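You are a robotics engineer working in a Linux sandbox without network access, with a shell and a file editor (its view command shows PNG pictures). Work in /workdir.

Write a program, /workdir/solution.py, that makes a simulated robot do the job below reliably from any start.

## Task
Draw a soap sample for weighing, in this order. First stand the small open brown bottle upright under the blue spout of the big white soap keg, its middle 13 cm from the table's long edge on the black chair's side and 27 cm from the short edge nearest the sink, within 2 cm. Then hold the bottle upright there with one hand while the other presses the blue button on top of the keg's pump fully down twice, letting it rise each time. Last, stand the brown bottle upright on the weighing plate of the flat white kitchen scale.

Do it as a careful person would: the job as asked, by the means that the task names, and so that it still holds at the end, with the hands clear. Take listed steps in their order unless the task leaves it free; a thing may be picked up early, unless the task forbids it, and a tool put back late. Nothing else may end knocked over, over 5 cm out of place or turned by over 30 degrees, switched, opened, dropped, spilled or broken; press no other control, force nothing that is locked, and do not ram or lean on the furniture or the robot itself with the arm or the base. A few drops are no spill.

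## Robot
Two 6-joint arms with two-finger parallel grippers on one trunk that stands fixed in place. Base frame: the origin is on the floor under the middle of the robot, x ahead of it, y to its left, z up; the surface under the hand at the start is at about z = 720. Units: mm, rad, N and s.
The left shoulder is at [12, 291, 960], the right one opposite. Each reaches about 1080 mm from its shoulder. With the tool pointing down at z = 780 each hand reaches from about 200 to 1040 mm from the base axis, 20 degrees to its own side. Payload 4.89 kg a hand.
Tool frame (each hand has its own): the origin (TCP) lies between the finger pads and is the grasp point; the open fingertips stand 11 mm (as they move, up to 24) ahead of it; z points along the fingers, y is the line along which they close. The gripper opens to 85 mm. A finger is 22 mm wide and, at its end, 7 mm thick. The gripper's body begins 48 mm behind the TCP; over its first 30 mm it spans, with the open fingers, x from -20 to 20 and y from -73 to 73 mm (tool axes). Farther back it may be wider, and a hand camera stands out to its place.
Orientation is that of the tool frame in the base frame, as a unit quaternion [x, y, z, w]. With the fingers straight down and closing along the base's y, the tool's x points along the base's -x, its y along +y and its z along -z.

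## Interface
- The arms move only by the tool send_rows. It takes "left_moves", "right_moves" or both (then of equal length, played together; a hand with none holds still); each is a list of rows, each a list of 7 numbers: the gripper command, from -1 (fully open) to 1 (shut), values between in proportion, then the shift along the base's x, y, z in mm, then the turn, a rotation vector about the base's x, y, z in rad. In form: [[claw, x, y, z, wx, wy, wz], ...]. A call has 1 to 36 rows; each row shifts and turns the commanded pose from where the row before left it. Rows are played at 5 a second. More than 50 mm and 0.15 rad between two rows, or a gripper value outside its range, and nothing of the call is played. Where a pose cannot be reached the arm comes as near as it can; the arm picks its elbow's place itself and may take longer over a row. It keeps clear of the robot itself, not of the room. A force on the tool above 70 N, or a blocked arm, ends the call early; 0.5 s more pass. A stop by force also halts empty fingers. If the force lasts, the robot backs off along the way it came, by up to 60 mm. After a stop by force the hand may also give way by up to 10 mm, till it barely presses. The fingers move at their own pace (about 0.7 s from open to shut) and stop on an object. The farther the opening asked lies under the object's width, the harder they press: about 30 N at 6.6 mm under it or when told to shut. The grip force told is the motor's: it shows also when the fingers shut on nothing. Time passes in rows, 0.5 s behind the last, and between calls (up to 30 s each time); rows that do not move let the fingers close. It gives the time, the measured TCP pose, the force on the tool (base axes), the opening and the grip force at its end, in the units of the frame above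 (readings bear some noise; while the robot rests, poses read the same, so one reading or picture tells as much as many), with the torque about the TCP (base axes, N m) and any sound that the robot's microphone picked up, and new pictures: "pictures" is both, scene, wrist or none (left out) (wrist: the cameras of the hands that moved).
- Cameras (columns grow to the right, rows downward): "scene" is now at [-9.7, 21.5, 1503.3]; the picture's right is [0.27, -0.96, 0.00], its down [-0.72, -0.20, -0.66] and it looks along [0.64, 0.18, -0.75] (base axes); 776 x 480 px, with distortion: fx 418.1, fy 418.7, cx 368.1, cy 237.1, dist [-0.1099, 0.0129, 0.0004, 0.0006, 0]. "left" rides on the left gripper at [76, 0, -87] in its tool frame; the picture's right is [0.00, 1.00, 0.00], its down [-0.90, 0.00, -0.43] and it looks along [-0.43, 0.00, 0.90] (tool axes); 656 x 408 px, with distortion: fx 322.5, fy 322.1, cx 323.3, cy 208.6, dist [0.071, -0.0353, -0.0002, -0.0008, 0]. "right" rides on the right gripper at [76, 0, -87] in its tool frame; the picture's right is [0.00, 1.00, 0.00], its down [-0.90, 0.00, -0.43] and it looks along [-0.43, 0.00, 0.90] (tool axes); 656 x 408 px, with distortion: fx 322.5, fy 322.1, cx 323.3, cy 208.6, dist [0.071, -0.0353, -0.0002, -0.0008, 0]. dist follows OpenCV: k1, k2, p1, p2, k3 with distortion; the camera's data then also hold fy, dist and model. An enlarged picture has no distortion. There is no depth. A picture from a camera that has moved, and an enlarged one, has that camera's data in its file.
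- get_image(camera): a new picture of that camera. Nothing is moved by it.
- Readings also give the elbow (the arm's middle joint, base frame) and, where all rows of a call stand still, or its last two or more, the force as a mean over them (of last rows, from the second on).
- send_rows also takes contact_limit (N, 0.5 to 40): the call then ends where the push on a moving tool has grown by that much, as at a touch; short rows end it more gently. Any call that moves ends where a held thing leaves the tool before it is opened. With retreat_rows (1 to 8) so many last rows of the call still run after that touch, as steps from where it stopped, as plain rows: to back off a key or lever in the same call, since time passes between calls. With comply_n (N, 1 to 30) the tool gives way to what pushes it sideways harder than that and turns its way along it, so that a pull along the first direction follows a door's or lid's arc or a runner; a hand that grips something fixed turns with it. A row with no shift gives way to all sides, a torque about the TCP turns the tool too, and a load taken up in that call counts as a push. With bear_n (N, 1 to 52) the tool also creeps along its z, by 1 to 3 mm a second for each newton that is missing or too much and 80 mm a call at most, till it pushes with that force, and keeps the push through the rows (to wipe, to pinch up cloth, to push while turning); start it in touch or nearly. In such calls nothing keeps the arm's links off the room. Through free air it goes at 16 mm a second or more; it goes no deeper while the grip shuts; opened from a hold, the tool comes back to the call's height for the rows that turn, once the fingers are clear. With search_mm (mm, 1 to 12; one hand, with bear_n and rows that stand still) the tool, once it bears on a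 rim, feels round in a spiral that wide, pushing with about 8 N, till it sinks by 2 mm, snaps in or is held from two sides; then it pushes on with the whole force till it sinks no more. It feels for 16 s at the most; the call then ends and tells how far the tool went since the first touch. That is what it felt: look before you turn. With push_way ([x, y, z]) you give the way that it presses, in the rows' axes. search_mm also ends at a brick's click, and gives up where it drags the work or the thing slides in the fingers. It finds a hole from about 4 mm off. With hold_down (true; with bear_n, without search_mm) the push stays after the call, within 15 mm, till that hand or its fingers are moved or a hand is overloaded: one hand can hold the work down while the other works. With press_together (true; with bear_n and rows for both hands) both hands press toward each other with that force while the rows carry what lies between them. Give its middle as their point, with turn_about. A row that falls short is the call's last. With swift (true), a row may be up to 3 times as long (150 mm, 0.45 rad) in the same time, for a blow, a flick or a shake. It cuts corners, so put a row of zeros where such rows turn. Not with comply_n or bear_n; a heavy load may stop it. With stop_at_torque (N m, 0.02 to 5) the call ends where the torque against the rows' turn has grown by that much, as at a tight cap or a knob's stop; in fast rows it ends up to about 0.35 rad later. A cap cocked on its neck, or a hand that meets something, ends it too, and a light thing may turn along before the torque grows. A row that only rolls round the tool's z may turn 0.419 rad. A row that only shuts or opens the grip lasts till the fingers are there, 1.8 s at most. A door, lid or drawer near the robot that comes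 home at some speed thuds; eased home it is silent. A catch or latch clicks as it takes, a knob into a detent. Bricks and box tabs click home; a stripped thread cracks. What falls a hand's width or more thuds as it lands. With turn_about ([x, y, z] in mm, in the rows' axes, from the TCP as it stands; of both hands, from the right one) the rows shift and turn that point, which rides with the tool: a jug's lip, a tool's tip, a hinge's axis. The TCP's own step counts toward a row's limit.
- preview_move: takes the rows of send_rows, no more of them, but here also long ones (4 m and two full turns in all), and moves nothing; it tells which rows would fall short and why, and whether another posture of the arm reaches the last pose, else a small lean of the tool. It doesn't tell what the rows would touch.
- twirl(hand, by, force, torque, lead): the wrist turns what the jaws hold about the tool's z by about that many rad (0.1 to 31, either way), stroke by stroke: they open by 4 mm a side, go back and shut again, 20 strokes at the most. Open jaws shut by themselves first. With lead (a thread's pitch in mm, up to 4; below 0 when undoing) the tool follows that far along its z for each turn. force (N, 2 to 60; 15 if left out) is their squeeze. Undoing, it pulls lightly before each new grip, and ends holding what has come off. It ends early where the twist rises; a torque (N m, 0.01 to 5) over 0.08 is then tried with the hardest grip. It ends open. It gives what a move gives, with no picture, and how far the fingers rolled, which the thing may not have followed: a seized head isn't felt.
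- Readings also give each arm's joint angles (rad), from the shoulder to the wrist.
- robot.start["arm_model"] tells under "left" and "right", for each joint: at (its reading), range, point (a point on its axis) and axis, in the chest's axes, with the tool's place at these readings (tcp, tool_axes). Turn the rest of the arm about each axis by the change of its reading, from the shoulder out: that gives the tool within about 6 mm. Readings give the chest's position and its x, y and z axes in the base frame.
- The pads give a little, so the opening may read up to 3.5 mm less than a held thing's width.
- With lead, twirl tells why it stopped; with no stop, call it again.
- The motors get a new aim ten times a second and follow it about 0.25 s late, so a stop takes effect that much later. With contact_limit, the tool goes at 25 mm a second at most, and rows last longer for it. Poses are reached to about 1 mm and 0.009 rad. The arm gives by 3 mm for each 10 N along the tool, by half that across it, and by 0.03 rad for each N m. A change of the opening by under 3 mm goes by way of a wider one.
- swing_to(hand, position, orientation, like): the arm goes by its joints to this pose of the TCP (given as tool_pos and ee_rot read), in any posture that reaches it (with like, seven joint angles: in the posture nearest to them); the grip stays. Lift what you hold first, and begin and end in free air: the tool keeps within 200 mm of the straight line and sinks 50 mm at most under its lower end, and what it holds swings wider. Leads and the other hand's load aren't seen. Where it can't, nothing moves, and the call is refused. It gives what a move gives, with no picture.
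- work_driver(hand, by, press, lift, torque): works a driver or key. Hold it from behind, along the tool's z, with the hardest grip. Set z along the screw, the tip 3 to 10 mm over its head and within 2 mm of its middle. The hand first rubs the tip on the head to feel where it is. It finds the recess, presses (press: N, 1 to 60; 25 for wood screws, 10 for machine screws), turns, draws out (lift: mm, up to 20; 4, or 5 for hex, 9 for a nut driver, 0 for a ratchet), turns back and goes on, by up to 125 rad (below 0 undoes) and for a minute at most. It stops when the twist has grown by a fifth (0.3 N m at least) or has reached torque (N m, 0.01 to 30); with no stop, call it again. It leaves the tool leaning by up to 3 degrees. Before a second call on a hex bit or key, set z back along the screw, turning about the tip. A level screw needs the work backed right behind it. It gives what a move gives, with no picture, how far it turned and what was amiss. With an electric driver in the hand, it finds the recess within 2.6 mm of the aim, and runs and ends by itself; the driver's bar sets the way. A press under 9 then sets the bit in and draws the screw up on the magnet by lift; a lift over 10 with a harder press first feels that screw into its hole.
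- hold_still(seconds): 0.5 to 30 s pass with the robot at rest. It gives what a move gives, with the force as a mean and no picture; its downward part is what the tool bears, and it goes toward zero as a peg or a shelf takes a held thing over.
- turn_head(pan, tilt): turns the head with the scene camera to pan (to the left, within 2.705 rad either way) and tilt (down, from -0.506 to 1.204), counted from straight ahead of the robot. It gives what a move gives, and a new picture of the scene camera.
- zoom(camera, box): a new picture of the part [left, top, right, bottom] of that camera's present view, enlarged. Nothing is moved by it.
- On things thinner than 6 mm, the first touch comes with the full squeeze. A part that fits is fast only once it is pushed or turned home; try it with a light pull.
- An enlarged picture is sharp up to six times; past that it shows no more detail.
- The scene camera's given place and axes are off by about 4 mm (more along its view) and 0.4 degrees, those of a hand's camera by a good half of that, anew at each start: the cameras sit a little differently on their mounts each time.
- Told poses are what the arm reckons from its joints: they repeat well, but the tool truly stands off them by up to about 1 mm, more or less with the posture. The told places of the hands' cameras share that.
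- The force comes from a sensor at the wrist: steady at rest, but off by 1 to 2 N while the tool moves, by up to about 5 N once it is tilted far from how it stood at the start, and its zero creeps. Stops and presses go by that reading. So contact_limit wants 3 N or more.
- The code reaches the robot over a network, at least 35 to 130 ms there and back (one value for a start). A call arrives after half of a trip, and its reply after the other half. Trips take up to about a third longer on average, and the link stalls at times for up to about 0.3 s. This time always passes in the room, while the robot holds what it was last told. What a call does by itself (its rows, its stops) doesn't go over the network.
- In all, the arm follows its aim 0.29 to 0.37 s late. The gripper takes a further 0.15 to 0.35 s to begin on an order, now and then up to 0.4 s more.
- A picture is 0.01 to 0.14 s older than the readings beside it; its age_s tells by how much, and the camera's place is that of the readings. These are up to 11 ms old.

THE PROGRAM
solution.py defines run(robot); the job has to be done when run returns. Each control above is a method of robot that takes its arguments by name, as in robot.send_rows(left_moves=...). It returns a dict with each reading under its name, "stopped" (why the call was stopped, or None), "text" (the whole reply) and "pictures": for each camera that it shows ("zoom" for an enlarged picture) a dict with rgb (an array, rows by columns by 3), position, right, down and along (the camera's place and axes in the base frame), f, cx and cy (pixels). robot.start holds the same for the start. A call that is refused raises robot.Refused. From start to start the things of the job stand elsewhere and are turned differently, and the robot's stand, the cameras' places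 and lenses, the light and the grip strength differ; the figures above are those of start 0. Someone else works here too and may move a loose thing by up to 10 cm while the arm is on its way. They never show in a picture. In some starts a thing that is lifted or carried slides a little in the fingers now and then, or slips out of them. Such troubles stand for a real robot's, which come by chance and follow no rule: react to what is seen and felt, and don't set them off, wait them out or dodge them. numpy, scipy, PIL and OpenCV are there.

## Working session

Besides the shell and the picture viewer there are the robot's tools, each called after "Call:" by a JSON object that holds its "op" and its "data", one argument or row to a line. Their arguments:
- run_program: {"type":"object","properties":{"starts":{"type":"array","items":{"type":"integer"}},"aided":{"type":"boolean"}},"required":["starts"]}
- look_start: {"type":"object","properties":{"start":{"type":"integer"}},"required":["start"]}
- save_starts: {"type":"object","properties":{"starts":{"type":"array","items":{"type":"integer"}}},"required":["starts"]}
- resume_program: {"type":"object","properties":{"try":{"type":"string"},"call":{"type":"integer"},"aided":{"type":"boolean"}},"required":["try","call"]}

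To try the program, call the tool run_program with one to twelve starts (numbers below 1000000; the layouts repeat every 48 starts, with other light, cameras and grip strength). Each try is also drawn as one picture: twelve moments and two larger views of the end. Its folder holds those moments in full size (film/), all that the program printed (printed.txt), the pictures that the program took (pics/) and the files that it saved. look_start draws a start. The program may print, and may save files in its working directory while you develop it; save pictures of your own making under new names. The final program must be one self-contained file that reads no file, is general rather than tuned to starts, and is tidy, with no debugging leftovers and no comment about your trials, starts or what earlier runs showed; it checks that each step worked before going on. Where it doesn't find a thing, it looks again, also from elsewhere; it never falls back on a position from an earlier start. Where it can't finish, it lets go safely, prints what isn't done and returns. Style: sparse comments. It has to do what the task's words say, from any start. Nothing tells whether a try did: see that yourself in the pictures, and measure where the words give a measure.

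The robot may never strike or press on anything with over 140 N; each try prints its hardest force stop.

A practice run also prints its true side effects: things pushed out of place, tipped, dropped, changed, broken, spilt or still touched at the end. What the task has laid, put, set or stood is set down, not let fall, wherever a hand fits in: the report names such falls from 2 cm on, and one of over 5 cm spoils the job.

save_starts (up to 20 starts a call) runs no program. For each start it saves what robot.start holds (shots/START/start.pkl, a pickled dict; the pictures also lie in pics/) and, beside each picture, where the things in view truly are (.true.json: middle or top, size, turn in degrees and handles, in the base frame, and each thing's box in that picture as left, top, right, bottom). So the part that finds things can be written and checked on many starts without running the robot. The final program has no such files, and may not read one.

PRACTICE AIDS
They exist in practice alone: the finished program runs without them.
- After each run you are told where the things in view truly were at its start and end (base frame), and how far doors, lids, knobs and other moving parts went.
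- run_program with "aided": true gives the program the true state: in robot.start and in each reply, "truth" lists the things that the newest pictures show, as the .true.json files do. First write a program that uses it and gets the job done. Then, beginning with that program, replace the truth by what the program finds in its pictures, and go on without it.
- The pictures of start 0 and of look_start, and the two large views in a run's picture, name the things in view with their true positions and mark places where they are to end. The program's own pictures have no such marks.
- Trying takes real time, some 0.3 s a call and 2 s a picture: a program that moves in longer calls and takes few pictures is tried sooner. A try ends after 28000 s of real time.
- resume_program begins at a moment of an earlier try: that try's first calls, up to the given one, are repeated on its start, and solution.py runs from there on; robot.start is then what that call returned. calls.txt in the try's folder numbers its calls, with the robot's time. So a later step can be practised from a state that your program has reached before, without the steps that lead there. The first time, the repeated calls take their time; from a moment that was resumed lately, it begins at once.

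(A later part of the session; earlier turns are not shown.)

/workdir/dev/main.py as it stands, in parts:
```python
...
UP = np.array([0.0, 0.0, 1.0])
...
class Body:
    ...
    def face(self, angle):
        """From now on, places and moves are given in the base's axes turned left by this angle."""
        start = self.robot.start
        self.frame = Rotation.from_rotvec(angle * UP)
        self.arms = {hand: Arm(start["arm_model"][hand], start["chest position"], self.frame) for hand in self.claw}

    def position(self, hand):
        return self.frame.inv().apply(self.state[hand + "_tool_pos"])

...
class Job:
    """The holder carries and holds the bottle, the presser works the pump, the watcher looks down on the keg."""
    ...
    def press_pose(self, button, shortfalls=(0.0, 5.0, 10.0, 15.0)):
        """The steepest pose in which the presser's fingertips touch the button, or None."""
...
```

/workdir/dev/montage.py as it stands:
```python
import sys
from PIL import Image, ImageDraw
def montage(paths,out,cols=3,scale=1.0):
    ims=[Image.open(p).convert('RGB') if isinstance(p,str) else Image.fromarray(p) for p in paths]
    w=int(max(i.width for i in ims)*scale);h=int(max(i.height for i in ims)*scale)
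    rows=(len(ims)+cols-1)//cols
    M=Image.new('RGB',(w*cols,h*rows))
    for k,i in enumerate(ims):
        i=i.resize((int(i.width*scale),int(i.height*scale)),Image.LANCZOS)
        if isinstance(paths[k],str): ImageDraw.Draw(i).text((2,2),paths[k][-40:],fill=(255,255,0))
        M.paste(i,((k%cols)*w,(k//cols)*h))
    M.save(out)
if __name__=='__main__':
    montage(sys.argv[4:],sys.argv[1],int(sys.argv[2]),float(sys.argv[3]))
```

```bash
cd /workdir && grep -m1 -B4 -A3 "find_tip -> None" runs/027_start29/trace.txt | sed -E 's/ +/ /g' | cut -c1-110; awk '$2>143 && $2<148' runs/027_start29/calls.txt; awk '$2>206 && $2<216' runs/027_start22/calls.txt; cat > dev/probe.py <<'EOF'


def run(robot):
    job = Job(robot); b = job.body; b.face(np.radians(-43.86)); h = "left"; job.presser = h
    np.set_printoptions(precision=1, suppress=True)
    out = open("log.txt", "w", buffering=1)
    for k in ("left", "right"): print(k, b.state[k + "_joint angles"], b.frame.inv().apply(b.state[k + "_elbow"]), file=out)
    def rows(poses, claw):
        p, t = b.position(h), b.turn(h); r = []
        for q, u in poses:
            r.append([claw, *b.frame.apply(q - p).tolist(), *b.frame.apply((u * t.inv()).as_rotvec()).tolist()]); p, t = q, u
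        return r
    def ask(tag, poses, claw=1.0):
        print(tag, robot.preview_move(left_moves=rows(poses, claw))["text"][:200], file=out)
    top, turn = job.press_pose(np.array([718.9, -26, 720]))
    here = b.position(h), b.turn(h)
    ask("direct", [(top + 15 * UP, turn)])
    ask("direct open", [(top + 15 * UP, turn)], -1.0)
    back = (here[0] + [-100, 40, 0], here[1])
    ask("via back", [back, (top + 15 * UP, turn)])
    ask("right margin at lookout", [(here[0] + [0, -10 * k, 0], here[1]) for k in range(1, 8)], -1.0)
    ask("right margin at press", [back, (top + 15 * UP, turn)] + [(top + [0, -10 * k, 15], turn) for k in range(1, 10)])
EOF
cat dev/main.py dev/probe.py > solution.py
```

```text
147.1 spout_views -> (V[893 194 926],V[1067 135 866])
147.1 sight_mouth -> [921.7 -12.3 820. ]
147.1 find_tip -> [919.5 -18.7 855.7]
147.1 sight_mouth -> [921.8 -12.9 820.5]
147.1 find_tip -> None
147.1 measure_under_spout -> None
147.1 present_keg -> None
150.1 play -> True L[908.8 81.2 918.5] w74.8 g0.1 F[-0.5, 1.3, -0.4] 
79 144.3 s send_rows
80 144.4 s get_image
81 147.1 s send_rows
82 147.2 s get_image
121 206.6 s send_rows
122 206.7 s get_image
123 206.9 s zoom
124 207.0 s get_image
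125 212.0 s send_rows
126 212.1 s get_image
127 213.6 s send_rows
128 215.5 s send_rows
```

Call:
{"op": "resume_program", "data": {
  "try": "027_start22",
  "call": 126
}}

```text
start 22: the program ran to its end; ended at 213 s after 5 calls; force stops 0; side effects: soap keg was pushed out of place; litter brown bottle is still touched; picture: runs/028_start22/film.png
truly, at the start (base frame, mm): brown bottle middle [508.0, -346.0, 770.0], turned -29.0 degrees; filling spot top [608.0, -622.0, 720.0], turned 135.0 degrees; soap pump middle [502.0, -728.0, 1040.0], slid to -0.0 (shut 0.0, open 40.0); kitchen scale pan top [646.0, -306.0, 738.0], turned -135.0 degrees; bottle cap middle [318.0, -502.0, 817.0], turned 135.0 degrees
truly, at the end (base frame, mm): brown bottle middle [603.0, -627.0, 770.0], turned -169.0 degrees; filling spot top [608.0, -622.0, 720.0], turned 135.0 degrees; soap pump middle [501.0, -518.0, 1040.0], slid to -0.0 (shut 0.0, open 40.0); kitchen scale pan top [646.0, -306.0, 738.0], turned -135.0 degrees; soap keg middle [524.0, -543.0, 855.0], turned 43.0 degrees; sponge middle [696.0, -470.0, 736.0]; nail brush middle [771.0, -544.0, 737.0], turned -140.0 degrees; small soap bottle middle [322.0, -605.0, 772.0], turned 135.0 degrees; bottle cap middle [322.0, -605.0, 817.0], turned 135.0 degrees; kitchen scale middle [633.0, -293.0, 729.0], turned -135.0 degrees; small soap bottle middle [262.0, -559.0, 772.0], turned 135.0 degrees; bottle cap middle [262.0, -559.0, 817.0], turned 135.0 degrees; kitchen scale tare button middle [533.0, -272.0, 739.0], slid to -0.0 (shut 0.0, open 2.0); measuring jug middle [877.0, -396.0, 792.0], turned -145.0 degrees; brown bottle cap middle [283.0, -354.0, 728.0], turned 135.0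 degrees
truly, parts that move: soap pump slides from 0 (shut) to 40 (open) mm: -0 at the start, -0 to -0 on the way, -0 at the end; kitchen scale tare button slides from 0 (shut) to 2 (open) mm: -0 at the start, -0 to -0 on the way, -0 at the end
```

```bash
cd /workdir && cp dev/main_v3.py solution.py; cat $(ls -d runs/* | tail -1)/log.txt; python3 dev/montage.py pics/m.png 2 1.0 runs/027_start29/pics/08[1-3]_left.png; ls runs/027_start29/pics/08*
```

```text
left [0.962, 0.874, 0.0, 0.438, 1.789, 1.499, -0.14] [  70.5  274.7 1233.1]
right [-0.827, 0.723, 0.0, 1.665, 1.806, 1.021, -2.466] [ 615.6 -271.  1278.9]
direct left hand would fall short: row 1 (row 1: the arm would meet the other arm; short by 128.0 mm and 0.367 rad; another posture of the arm reaches the last pose)
direct open left hand would fall short: row 1 (row 1: the arm would meet the other arm; short by 128.0 mm and 0.367 rad; another posture of the arm reaches the last pose)
via back every row is in reach
right margin at lookout left hand would fall short: row 1, 2, 3, 4, 5, 6, 7 (row 1: the arm would meet the other arm; short by 10.0 mm and 0.0 rad; no clear posture reaches the last pose from here)
right margin at press left hand would fall short: row 5, 6, 7, 8, 9, 10, 11 (row 5: the arm would meet the other arm; short by 5.0 mm and 0.0 rad; no clear posture reaches the last pose from here)
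runs/027_start29/pics/081_left.json
runs/027_start29/pics/081_left.png
```

View /workdir/pics/m.png

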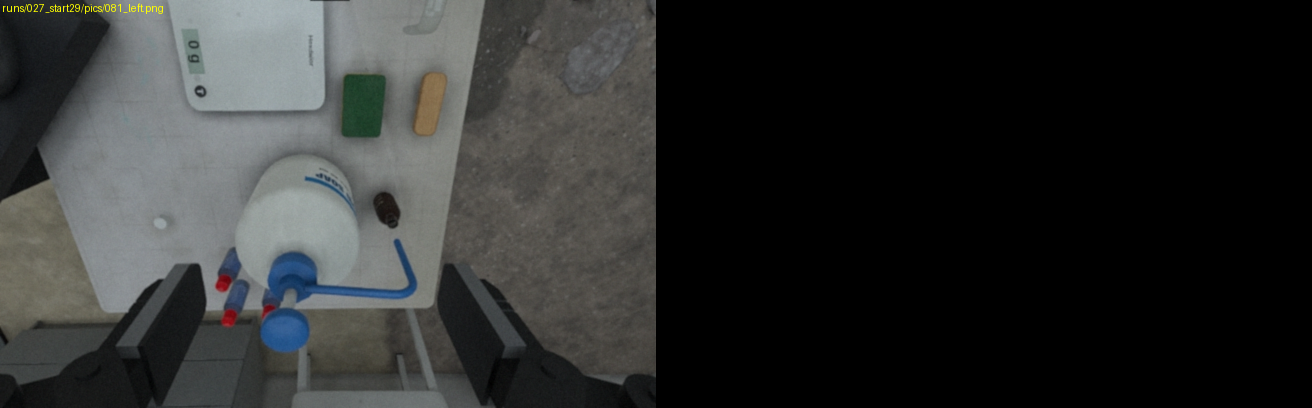

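```bash
cd /workdir; ls; ls dev runs | head -150; wc -l dev/main.py dev/main_v3.py solution.py
```

```text
dev
pics
runs
shots
solution.py
start0
dev:
aided.py
aided2.py
at.py
brief.sh
buttons.py
cam.py
extra.py
kegs.py
load.py
m1.png
m2.png
main.py
main_old_findkeg.py
main_v1.py
main_v2.py
main_v3.py
mc.py
montage.py
part1.py
part2.py
probe.py
show.py
strokes.py
test1.py
test2.py
test3.py
test4.py
test5.py
test_button.py
test_keg.py
trace.py

runs:
002_start0
003_start0
004_start0
005_start0
006_start0
006_start1
006_start12
006_start13
006_start15
006_start16
006_start19
006_start4
006_start5
006_start7
006_start8
006_start9
007_start1
008_start0
008_start10
008_start14
008_start16
008_start2
008_start3
009_start11
009_start12
009_start13
009_start15
009_start17
009_start18
009_start4
009_start5
009_start6
009_start7
009_start8
009_start9
010_start147
010_start19
010_start202
010_start254
010_start303
010_start353
010_start54
010_start96
011_start59
011_start63
011_start66
012_start107
012_start111
012_start114
013_start20
013_start21
013_start22
013_start23
013_start24
013_start25
013_start26
013_start27
013_start28
015_start22
016_start29
016_start30
016_start31
016_start32
016_start33
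016_start34
016_start35
016_start36
016_start37
017_start16
018_start29
019_start29
020_start29
021_start29
022_start29
023_start29
024_start15
024_start22
024_start29
025_start22
026_start22
026_start29
027_start22
027_start29
028_start22
  1083 dev/main.py
   892 dev/main_v3.py
   892 solution.py
  2867 total
```

```bash
cd /workdir; sed -n 1,520p dev/main.py
```

```text
"""Draw a soap sample: stand the bottle under the spout, pump twice, stand it on the scale."""
from collections import namedtuple
from itertools import product

import cv2
import numpy as np
from scipy import ndimage, sparse
from scipy.sparse.csgraph import dijkstra
from scipy.spatial.transform import Rotation

# Lengths are in mm; heights count from the table top.
TABLE_Z = 720.0
UP = np.array([0.0, 0.0, 1.0])
AREA = np.array([[150.0, -500.0], [1150.0, 750.0]])
SPOT_FROM_EDGES, SPOT_TOLERANCE = np.array([130.0, 270.0]), 20.0

BOTTLE_RADIUS, BOTTLE_HEIGHT = 20.0, 100.0
KEG_RADIUS, KEG_SHOULDER, COLLAR_WIDTH, COLLAR_HEIGHT = 90.0, 215.0, 60.0, 243.0
BUTTON_RADIUS, BUTTON_MIDDLE, BUTTON_TOP, PUMP_STROKE = 25.0, 326.0, 335.0, 40.0
SPOUT_RADIUS, SPOUT_REACH, SPOUT_ARM, SPOUT_TIP = 5.2, 150.0, 260.0, 135.0
SCALE_HALF, SCALE_HEIGHT, PLATE_OFFSET = np.array([110.0, 85.0]), 18.0, 18.0
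KEY_OFFSET = np.array([86.0, 55.0])
CAPPED_RADIUS, CAPPED_HEIGHT, LOW_HEIGHT = 20.0, 108.0, 34.0
# Round shapes as convex parts, each a list of (radius, height).
BOTTLE_SHAPE = [[(18, 0), (20, 6), (20, 67), (13, 80), (9, 84)], [(9, 82), (9, BOTTLE_HEIGHT)]]
BUTTON_SHAPE = [[(20, 317), (24, 322), (24, 330), (17, 336), (4, 338)]]

GRIP_TILT, GRIP_HEIGHT, GRIP_DEPTH = np.radians(45.0), 45.0, 2.0
LOOK_BACK, LOOK_RISE, LAST_LOOK = 130.0, 80.0, 60.0
CARRY_LIFT, LEG_LENGTH = 17.0, 45.0
RIM_OUTER, RIM_MIDDLE, RIM_INNER = 38.0, 8.0, -28.0
SPOUT_APPROACH, SPOUT_SIDE_LOOK = np.radians([132.0, 80.0])
COLLAR_APPROACH, COLLAR_TILT = np.radians([50.0, 54.0])
COLLAR_BACK, TRAVEL_HEIGHT = 90.0, 410.0
PRESS_TILTS, PRESS_POINT = np.radians(np.arange(28.0, 77.0, 3.0)), np.array([11.0, 0.0, 24.0])
OPEN, AJAR, SHUT = -1.0, -0.75, 1.0
# Spheres (x, y, z, radius) in tool axes that cover fingers, body, wrist and camera.
HAND_SPHERES = np.array(
    [(0, side * y, z, r) for side in (-1, 1)
     for y, z, r in ((40, 8, 13), (40, -10, 13), (46, -28, 18), (52, -50, 20), (52, -75, 20))]
    + [(0, 0, -z, 41) for z in (115, 155, 200, 242, 270)]
    + [(0, 0, -75, 30), (79, 0, -101, 20), (55, 0, -113, 12), (-38, 0, -106, 24)], float)


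def unit(v):
    return v / np.linalg.norm(v, axis=-1, keepdims=True)


def level(angle):
    return np.stack([np.cos(angle), np.sin(angle), np.zeros_like(angle)], axis=-1)


def heading(v):
    return np.arctan2(v[..., 1], v[..., 0])


def at_height(point, height):
    return np.array([point[0], point[1], TABLE_Z + height])


def apart(a, b):
    return np.linalg.norm((a - b)[..., :2], axis=-1)


def span(half, step):
    return np.arange(-round(half / step), round(half / step) + 1) * step


def sheet(origin, first, a, second, b):
    return origin + a[:, None, None] * first + b[None, :, None] * second


def table_grid(step, height=0.0):
    xs, ys = (np.arange(lo, hi + 1, step) for lo, hi in AREA.T)
    return sheet((TABLE_Z + height) * UP, level(0.0), xs, level(np.pi / 2), ys)


class Keg(namedtuple("Keg", "button tip")):
    """The pump's button and the spout's opening; the angle points from one to the other."""

    @classmethod
    def with_spout(cls, tip, angle):
        return cls(at_height(tip - SPOUT_REACH * level(angle), BUTTON_MIDDLE), at_height(tip, SPOUT_TIP))

    @property
    def angle(self):
        return heading(self.tip - self.button)

    def azimuth(self, arm, offset):
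        """The direction this far off the spout's, for a hand that comes from the arm's side."""
        return self.angle - offset * np.sign((arm.shoulder - self.button) @ level(self.angle + np.pi / 2))


class Scale(namedtuple("Scale", "middle angle")):
    """The scale's top face; its angle points from the display to the plate."""

    @property
    def plate(self):
        return self.middle + PLATE_OFFSET * level(self.angle)

    @property
    def key(self):
        return self.middle - KEY_OFFSET @ level(self.angle + np.array([0.0, np.pi / 2]))

    def outside(self, points):
        """Level distance from the outline, negative within it."""
        axes = level(self.angle + np.array([0.0, np.pi / 2]))
        over = np.abs((points - self.middle) @ axes.T) - SCALE_HALF
        return np.linalg.norm(np.maximum(over, 0), axis=-1) + np.minimum(over.max(axis=-1), 0)


class View:
    """A white-balanced picture that can be sampled at points given in this frame."""

    def __init__(self, picture, frame, open_fingers=False):
        self.position = frame.inv().apply(picture["position"])
        self.axes = frame.inv().apply([picture[k] for k in ("right", "down", "along")])
        self.focal = np.array([picture["f"], picture.get("fy", picture["f"])])
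        self.centre = np.array([picture["cx"], picture["cy"]])
        self.dist = np.asarray(picture.get("dist", np.zeros(5)), float)
        rgb = cv2.GaussianBlur(np.asarray(picture["rgb"], np.float32), (0, 0), 0.7)
        grey = rgb.mean(axis=2)
        low, high = np.percentile(grey, [70, 95])
        rgb /= np.maximum(np.median(rgb[(grey >= low) & (grey <= high)], axis=0), 1)
        if open_fingers:
            rows, cols = np.indices(grey.shape)
            x, y = (cols - self.centre[0]) / self.focal[0], (rows - self.centre[1]) / self.focal[1]
            rgb[(y > 0.11) & (np.abs(x) > 0.23) & (y > 0.62 * np.abs(x) - 0.22)] = np.nan
        self.rgb = rgb
        self.value = rgb.max(axis=2)
        self.blue = (rgb[..., 2] - rgb[..., 0]) / (self.value + 0.1)

    def project(self, points):
        local = (points - self.position) @ self.axes.T
        depth = np.maximum(local[..., 2], 1.0)
        x, y = local[..., 0] / depth, local[..., 1] / depth
        k1, k2, p1, p2, k3 = self.dist
        r2 = np.minimum(x * x + y * y, 2.5)
        gain = 1 + r2 * (k1 + r2 * (k2 + r2 * k3)) + 2 * (p1 * y + p2 * x)
        return np.stack([x * gain + p2 * r2, y * gain + p1 * r2], axis=-1) * self.focal + self.centre

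    def sample(self, image, points):
        """The image at these points, NaN where they are not seen."""
        pixels = self.project(points)
        return ndimage.map_coordinates(image, [pixels[..., 1], pixels[..., 0]], order=1, cval=np.nan)

    def sideways(self, points):
        return level(heading(points - self.position) + np.pi / 2)


def triangulate(sightings):
    """The point nearest to the lines of sight (view, point on the line)."""
    normal, moment = np.zeros((3, 3)), np.zeros(3)
    for view, point in sightings:
        sight = point - view.position
        across = (np.eye(3) - np.outer(unit(sight), unit(sight))) / (400.0 ** 2 + sight @ sight)
        normal += across
        moment += across @ view.position
    return np.linalg.solve(normal, moment)


def peak(scores):
    return np.unravel_index(np.argmax(scores), scores.shape)


def find_buttons(view):
    """Round blue patches of the button's size, as points at the button's height."""
    grid = table_grid(2.0, BUTTON_MIDDLE)
    blue = ndimage.binary_fill_holes(view.sample(view.blue, grid) > 0.3)
    labels, count = ndimage.label(ndimage.binary_opening(blue, iterations=2))
    found = []
    for label in range(1, count + 1):
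        patch = grid[labels == label]
        middle = patch.mean(axis=0)
        width = np.ptp(patch @ view.sideways(middle))
        if abs(width - 2 * BUTTON_RADIUS) < 10 and apart(patch, middle).max() < 2.2 * BUTTON_RADIUS:
            found.append(middle)
    return found


def find_keg(view):
    """A blue button with a blue spout that reaches out below it and bends down."""
    ways = level(np.radians(np.arange(0.0, 360.0, 1.5)))[:, None]
    out = np.r_[np.linspace(45, SPOUT_REACH - 25, 8), np.full(8, SPOUT_REACH)][:, None]
    height = np.r_[np.full(8, SPOUT_ARM), np.linspace(SPOUT_TIP + 10, SPOUT_ARM - 25, 8)][:, None]
    blue, distances = view.blue > 0.3, ndimage.distance_transform_edt
    best, best_score = None, 0.75
    for button in find_buttons(view):
        pixel = np.linalg.norm(button - view.position) / view.focal[0]
        thin = blue & (pixel * distances(pixel * distances(blue) < 13) > 19)
        tubes = at_height(button, 0) + out * ways + height * UP
        scores = np.nan_to_num(np.exp(-(view.sample(pixel * distances(~thin), tubes) / 8) ** 2)).mean(axis=1)
        way = unit(ways[scores > scores.max() - 0.02].mean(axis=(0, 1)))
        if scores.max() > best_score:
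            best, best_score = Keg(button, at_height(button + SPOUT_REACH * way, SPOUT_TIP)), scores.max()
    return best


def find_tip(view, guess):
    """A point on the line of sight to the middle of the spout's opening."""
    step = 0.25
    across, rise = span(30, step), span(45, step)
    side = view.sideways(guess)
    blue = np.nan_to_num(view.sample(view.blue, sheet(guess, UP, rise, side, across)))
    if blue.max() < 0.3:
        return None
    labels, count = ndimage.label(blue > 0.55 * np.median(blue[blue >= 0.3]))
    slope = (view.position[2] - guess[2]) / apart(view.position, guess)
    rim = SPOUT_RADIUS * abs(slope)
    for label in range(1, count + 1):
        tube = labels == label
        end = np.flatnonzero(tube.any(axis=1))[0]
        rows = end + np.arange(round((rim + 3) / step), round((rim + 15) / step))
        if end == 0 or rows[-1] >= len(rise):
            continue
        if np.all(np.abs(tube[rows].sum(axis=1) * step - 2 * SPOUT_RADIUS) < 4):
            return guess + (rise[end] + rim) * UP + across[np.nonzero(tube[rows])[1]].mean() * side
    return None


def outline(view, shape, foot, lowest):
    """Points on an upright shape's silhouette from this height up, with their outward normals."""
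    ring = level(np.linspace(0, 2 * np.pi, 48, endpoint=False))
    hulls = []
    for profile in shape:
        solid = np.concatenate([foot + radius * ring + height * UP for radius, height in profile])
        pixels = view.project(solid).astype(np.float32)
        order = cv2.convexHull(pixels, returnPoints=False).ravel()
        hulls.append((solid[np.r_[order, order[0]]], pixels[order]))
    points, normals = [], []
    for loop, own in hulls:
        way = np.r_[0, np.cumsum(np.linalg.norm(np.diff(loop, axis=0), axis=1))]
        rim = np.stack([np.interp(np.arange(0, way[-1], 2.5), way, c) for c in loop.T], axis=1)
        normal = unit(np.cross(np.gradient(rim, axis=0), rim - view.position))
        normal *= np.sign(np.sum(normal * (rim - rim.mean(axis=0))))
        keep = rim[:, 2] - foot[2] > lowest - 0.1
        for _, other in hulls:
            if other is not own:
                keep &= [cv2.pointPolygonTest(other, tuple(p), False) < 0 for p in view.project(rim)]
        points.append(rim[keep])
        normals.append(normal[keep])
    return np.concatenate(points), np.concatenate(normals)


def fit_shape(view, image, shape, foot, ways, lowest=0.0):
    """Shift a shape that is dark in the image by up to each way; give its foot and the share of outline seen."""
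    pixel = np.linalg.norm(foot + shape[0][0][1] * UP - view.position) / view.focal[0]
    for half, count, gap in ((1.0, 13, 3.0), (0.25, 9, 1.5), (0.08, 9, 0.7), (0.02, 5, 0.7)):
        points, normals = outline(view, shape, foot, lowest)
        shifts = np.array(list(product(np.linspace(-half, half, count), repeat=len(ways)))) @ ways
        edge, offset = shifts[:, None] + points, max(gap, pixel) * normals
        inner, outer = (np.minimum(view.sample(image, edge + s * offset), 0.8) for s in (-1, 1))
        foot = foot + shifts[np.argmax(np.nansum(outer - inner, axis=1))]
    points, normals = outline(view, shape, foot, lowest)
    inner, outer = (view.sample(image, points + s * max(2.0, 1.5 * pixel) * normals) for s in (-1, 1))
    return foot, np.mean((inner < 0.5) & (outer > 1.3 * inner + 0.03))


def find_bottle(view, height=0.0, near=None, within=140.0):
    """The foot of the brown bottle standing at this height, or None, and how well it fits."""
    grid = table_grid(4.0, height)
    side = view.sideways(grid)
    dark = np.clip((0.6 - view.value) / 0.25, 0, 1)
    inside = [(0, 15), (0, 45), (0, 75), (0, 93), (-13, 25), (13, 25), (-13, 58), (13, 58)]
    beside = [(-28, 25), (28, 25), (-28, 58), (28, 58), (-22, 96), (22, 96)]
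    scores = np.zeros(grid.shape[:2])
    for probes, sign in ((inside, 1), (beside, -1)):
        for out, up in probes:
            scores += sign / len(probes) * np.nan_to_num(view.sample(dark, grid + out * side + up * UP))
    if near is not None:
        scores[apart(grid, near) > within] = 0
    best, best_fit = None, 0.65
    for _ in range(4):
        if scores.max() < 0.45:
            break
        guess = grid[peak(scores)]
        scores[apart(grid, guess) < 45] = 0
        # A camera that looks along the table needs some play in height for its mounting error.
        flatness = apart(guess, view.position) / np.linalg.norm(guess + GRIP_HEIGHT * UP - view.position)
        foot, fit = fit_shape(view, view.value, BOTTLE_SHAPE, guess, np.diag([18.0, 18.0, 6.0 * flatness ** 4]))
        body = sheet(foot, UP, np.linspace(15, 65, 11), view.sideways(foot), span(12, 3))
        red, green, blue = (np.median(np.nan_to_num(view.sample(view.rgb[..., c], body))) for c in range(3))
        if fit > best_fit and 1.1 * max(green, blue) < red < 0.5:
            best, best_fit = at_height(foot, height), fit
    return best, best_fit


def find_scale(view):
    """Match a light slab with a shaded rim, a display and a dark key."""
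    step = 2.5
    grid = table_grid(step, SCALE_HEIGHT)
    plan = view.sample(view.rgb[..., 0], grid)
    seen = ~np.isnan(plan)
    plan = np.log(np.clip(np.nan_to_num(plan, nan=1.0), 0.2, None))
    detail = np.clip(plan - ndimage.gaussian_filter(plan, 14 / step), -0.08, 0.08) * seen
    window = sheet(0.0, level(0.0), span(150, step), level(np.pi / 2), span(150, step))

    def match(angle):
        along, left = window @ level(angle), window @ level(angle + np.pi / 2)
        model = Scale(np.zeros(3), angle)
        outside, key = model.outside(window), apart(window, model.key)
        display = np.maximum(np.abs(along + KEY_OFFSET[0]) - 13, np.abs(left) - 31)
        kernel = np.zeros(outside.shape, np.float32)
        for light, shade, weight in (((outside > -9) & (outside < -2), (outside > 1) & (outside < 8), 0.5),
                                     ((key > 13) & (key < 19), key < 8, 0.25),
                                     ((display > 2) & (display < 8), display < -1, 0.25)):
            kernel += weight * (light / light.sum() - shade / shade.sum())
        scores = cv2.filter2D(detail.astype(np.float32), -1, kernel, borderType=cv2.BORDER_CONSTANT)
        return scores.max() / 0.16, angle, peak(scores)

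    _, angle, _ = max(match(a) for a in np.radians(np.arange(-180.0, 180.0, 6.0)))
    score, angle, cell = max(match(a) for a in angle + np.radians(span(4, 1.0)))
    return Scale(grid[cell], angle) if score > 0.45 else None


def edge_distances(views, point):
    """How far the point lies from the table's far edge and from its right edge."""
    depths, angles = np.arange(50.0, 400.0, 2.0), np.radians(span(20, 1.0))
    steps = np.zeros((len(angles), 2, len(depths)))
    for i, angle in enumerate(angles):
        far, right = level(angle), level(angle - np.pi / 2)
        for j, (out, along) in enumerate(((far, -right), (right, -far))):
            lines = sheet(at_height(point, 0), out, depths, along, np.arange(0.0, 450.0, 6.0))
            for view in views:
                inner, outer = (view.sample(view.value, lines + s * out) for s in (-3, 3))
                steps[i, j] += np.nansum(np.clip(inner - outer, -0.3, 0.3), axis=1)
    return depths[steps[np.argmax(steps.max(axis=2).sum(axis=1))].argmax(axis=1)]


def label_pattern(view):
    shade = np.log(view.rgb.mean(axis=2) + 0.1)
    return np.clip(cv2.GaussianBlur(shade, (0, 0), 2.5) - cv2.GaussianBlur(shade, (0, 0), 7), -0.1, 0.1)


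def label_shift(gripped, now, foot):
    """How far the held bottle has moved between two pictures of the hand; foot is its place in the first."""
    front = foot + BOTTLE_RADIUS * level(heading(gripped.position - foot))
    corners = sheet(front, UP, np.array([8.0, 58.0]), gripped.sideways(foot), np.array([-14.0, 14.0]))
    pixels = gripped.project(corners).reshape(-1, 2)
    left, top = np.maximum(pixels.min(axis=0), 0).astype(int)
    right, bottom = np.minimum(pixels.max(axis=0), np.subtract(gripped.value.shape[::-1], 12)).astype(int)
    scores = cv2.matchTemplate(label_pattern(now)[:, left - 12:right + 12],
                               label_pattern(gripped)[top:bottom, left:right], cv2.TM_CCOEFF_NORMED)
    shift = abs(peak(scores)[0] - top) * apart(front, gripped.position) / gripped.focal[1]
    return shift, scores.max()


def find_clutter(views, step):
    """A height map of the red-capped bottles and of the low green, yellow and orange things."""
    grid = table_grid(step)
    nearest = np.full((2, *grid.shape[:2]), np.inf)
    found = np.zeros(nearest.shape, bool)
    for view in views:
        red, green, blue = np.moveaxis(view.rgb, 2, 0)
        caps = (red > 0.4) & (red > 2 * green) & (red > 1.8 * blue)
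        low = (green > 0.3) & ((green > 1.25 * blue) | (green > 1.3 * red) & (green > blue))
        caps, low = (np.where(np.isnan(red), np.nan, mask) for mask in (caps, low))
        seen = np.array([view.sample(caps, grid + (CAPPED_HEIGHT - 10) * UP),
                         np.minimum(*(view.sample(low, grid + h * UP) for h in (15.0, LOW_HEIGHT - 5)))])
        distance = np.where(np.isnan(seen), np.inf, apart(grid, view.position))
        found = np.where(distance < nearest, seen > 0.5, found)
        nearest = np.minimum(distance, nearest)
    caps, low = (ndimage.binary_opening(ndimage.binary_closing(mask)) for mask in found)
    heights = LOW_HEIGHT * low
    labels, count = ndimage.label(caps)
    for label in range(1, count + 1):
        heights[apart(grid, grid[labels == label].mean(axis=0)) < CAPPED_RADIUS] = CAPPED_HEIGHT
    return heights


def attitude(azimuth, tilt):
    """The tool leaning from straight down toward this azimuth, its camera underneath."""
    return Rotation.from_euler("ZY", [azimuth, np.pi - tilt])


def grip_pose(foot, azimuth, back=0.0, rise=0.0):
    turn = attitude(azimuth, GRIP_TILT)
    return foot + (GRIP_HEIGHT + rise) * UP - turn.apply([0, 0, GRIP_DEPTH + back]), turn


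def collar_pose(keg, back=0.0):
    turn = attitude(keg.angle - COLLAR_APPROACH, COLLAR_TILT)
    return at_height(keg.button, COLLAR_HEIGHT) - turn.apply([0, 0, back]), turn


class Arm:
    """Where an arm's hand, wrist and forearm end lie for a pose of its tool."""

    CRAMPED, SPARE_LENGTH = 285.0, 12.0

    def __init__(self, model, chest, frame):
        points, axes = np.array(model["point"]), np.array(model["axis"])
        tcp, along = np.array(model["tcp"]), np.array(model["tool_axes"][2])
        self.shoulder = frame.inv().apply(points[0] + chest)
        self.tool_length = (tcp - points[5]) @ along
        wrist = tcp - self.tool_length * along
        self.link = np.linalg.norm(wrist - points[5])
        self.offset = (wrist - points[0]) @ axes[1]
        self.length = np.linalg.norm(np.cross(np.diff(points[2:5], axis=0), axes[1]), axis=1).sum()

    def wrist(self, tcp, turn):
        """The wrist's place, the link behind it and the step from there across to the forearm."""
        along = turn.apply(UP)
        wrist = tcp - self.tool_length * along
        sine = np.clip(self.offset / apart(wrist, self.shoulder), -1, 1)
        normal = level(heading(wrist - self.shoulder) - np.arcsin(sine) + np.pi / 2)
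        return wrist, self.link * unit(np.cross(normal, along)), -self.offset * normal

    def reaches(self, tcp, turn):
        return np.linalg.norm(sum(self.wrist(tcp, turn)) - self.shoulder) < self.length - self.SPARE_LENGTH

    def elbow_room(self, tcp, turn):
        return apart(tcp - self.tool_length * turn.apply(UP), self.shoulder) - self.CRAMPED

    def eased(self, tcp, turn):
        """The pose, moved out or in where the arm cannot fold or stretch so far."""
        out = level(heading(tcp - self.shoulder))
        while self.elbow_room(tcp, turn) > 0 and not self.reaches(tcp, turn):
            tcp = tcp - 5 * out
        return tcp - min(self.elbow_room(tcp, turn), 0) * out, turn

    def spheres(self, tcp, turn):
        for *centre, radius in HAND_SPHERES:
            yield tcp + turn.apply(centre), radius
        wrist, link, across = self.wrist(tcp, turn)
        for share in (0.6, 1.0, 1.28):
            yield wrist + share * link, 42.0
        for share in (0.5, 1.0):
            yield wrist + link + share * across, 46.0


class Room:
    """The free space over the table, and ways through it for the hand with the bottle."""

    STEP = 6.0

    def __init__(self, views, keg, scale, arm, alone):
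        self.scale, self.arm = scale, arm
        self.azimuths = np.radians(np.arange(-135.0, 136.0 if alone else 46.0, 7.5))
        grid = table_grid(self.STEP)
        heights = find_clutter(views, self.STEP)
        from_keg = apart(grid, keg.button)
        top = np.interp(from_keg, [30, 31, KEG_RADIUS], [BUTTON_TOP, SPOUT_ARM, KEG_SHOULDER])
        heights = np.where(from_keg < KEG_RADIUS, top, heights)
        heights[apart(grid, scale.key) < 14] = SCALE_HEIGHT + 4
        self.floor_room = self.STEP * ndimage.distance_transform_edt(heights == 0)[..., None]
        heights = np.maximum(heights, SCALE_HEIGHT * (scale.outside(grid) < 0))
        solid = np.arange(0.0, 400.0, self.STEP) <= heights[..., None]
        solid[heights == 0] = False
        bend = at_height(keg.tip, SPOUT_ARM)
        spout = np.r_[np.linspace(keg.tip, bend, 40), np.linspace(bend, at_height(keg.button, SPOUT_ARM), 40)]
        for way in level(np.arange(4) * np.pi / 2):
            solid[tuple(np.rint(self.cells(spout + SPOUT_RADIUS * way)).astype(int))] = True
        self.air_room = self.STEP * ndimage.distance_transform_edt(~solid)

    def cells(self, points):
        return np.moveaxis(np.atleast_2d(points) - at_height(AREA[0], 0), -1, 0) / self.STEP

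    def room(self, distances, points):
        return ndimage.map_coordinates(distances, self.cells(points), order=1, mode="nearest")

    def hand_room(self, tcp, turn):
        rooms = [self.room(self.air_room, centre) - radius for centre, radius in self.arm.spheres(tcp, turn)]
        return np.minimum(np.min(rooms, axis=0), self.arm.elbow_room(tcp, turn))

    def strain(self, foot, azimuth):
        return np.abs(azimuth - heading(foot - self.arm.shoulder) + np.radians(15.0))

    def grip_azimuth(self, foot):
        def merit(azimuth):
            room = min(self.hand_room(*grip_pose(foot, azimuth, back))[0]
                       for back in np.linspace(0, LOOK_BACK, 6))
            return min(room, 10.0) + 0.5 * min(room, 28.0) - 10.0 * self.strain(foot, azimuth)

        return max(self.azimuths, key=merit)

    def carry_height(self, points):
        return TABLE_Z + CARRY_LIFT + SCALE_HEIGHT * (self.scale.outside(points) < RIM_OUTER)

    def cheapest_path(self, start, goal):
        """Rows of (x, y, azimuth) from start to goal that keep bottle and hand clear."""
        step, azimuths = 12.0, self.azimuths[::2]
        xs, ys = (np.arange(min(a, b) - 180, max(a, b) + 180, step) for a, b in zip(start[:2], goal[:2]))
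        feet = sheet(0.0, level(0.0), xs, level(np.pi / 2), ys)
        feet[..., 2] = self.carry_height(feet)
        outside = self.scale.outside(feet)
        base = 1 + 3 * ((outside > RIM_INNER) & (outside < RIM_OUTER + step))
        base = base + np.maximum(BOTTLE_RADIUS + 35 - self.room(self.floor_room, feet), 0) ** 2 / 25
        cost = np.stack([base + np.maximum(25 - self.hand_room(*grip_pose(feet, a)), 0) ** 2 / 15
                         + self.strain(feet, a) for a in azimuths], axis=-1)
        nodes = np.stack(np.meshgrid(xs, ys, azimuths, indexing="ij"), axis=-1).reshape(-1, 3)
        index = np.arange(cost.size).reshape(cost.shape)
        padded = np.pad(index, 1, constant_values=-1)
        others = np.lib.stride_tricks.sliding_window_view(padded, (3, 3, 3)).reshape(-1, 27)[:, 14:]
        first, second = np.nonzero(others >= 0)[0], others[others >= 0]
        metric, cost = np.array([1.0, 1.0, 80.0]), cost.ravel()
        weights = np.linalg.norm((nodes[first] - nodes[second]) * metric, axis=1) * (cost[first] + cost[second])
        graph = sparse.csr_matrix((weights, (first, second)), shape=(cost.size, cost.size))
        begin, end = (np.argmin(np.linalg.norm((nodes - p) * metric, axis=1)) for p in (start, goal))
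        toward = dijkstra(graph, directed=False, indices=end, return_predecessors=True)[1]
        path = [begin]
        while path[-1] != end:
            path.append(toward[path[-1]])
        path = np.vstack([start, ndimage.uniform_filter1d(nodes[path], 3, axis=0)[1:-1], goal])
        way = np.r_[0, np.cumsum(np.linalg.norm(np.diff(path, axis=0) * metric, axis=1))]
        return np.stack([np.interp(np.linspace(0, way[-1], int(way[-1]) + 2), way, c) for c in path.T], axis=1)

    def route(self, foot, azimuth, goal, goal_azimuth):
        """Short legs (foot, azimuth), low over the table and stepping up at the scale's rim."""
        path = self.cheapest_path(np.r_[foot[:2], azimuth], np.r_[goal[:2], goal_azimuth])
        zones = np.digitize(self.scale.outside(path), [RIM_INNER, RIM_MIDDLE, RIM_OUTER])
        marks = np.unique(np.r_[0, np.flatnonzero(np.diff(zones)), len(path) - 1])
        legs, height = [], foot[2]
        for first, last in zip(marks, marks[1:]):
            stops = np.linspace(first, last, int(np.ceil((last - first) / LEG_LENGTH)) + 1).astype(int)
            wanted = self.carry_height(path[last])
            for x, y, turn in path[stops[1:] if wanted == height else stops]:
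                legs.append((np.array([x, y, wanted]), turn))
            height = wanted
        return legs
```

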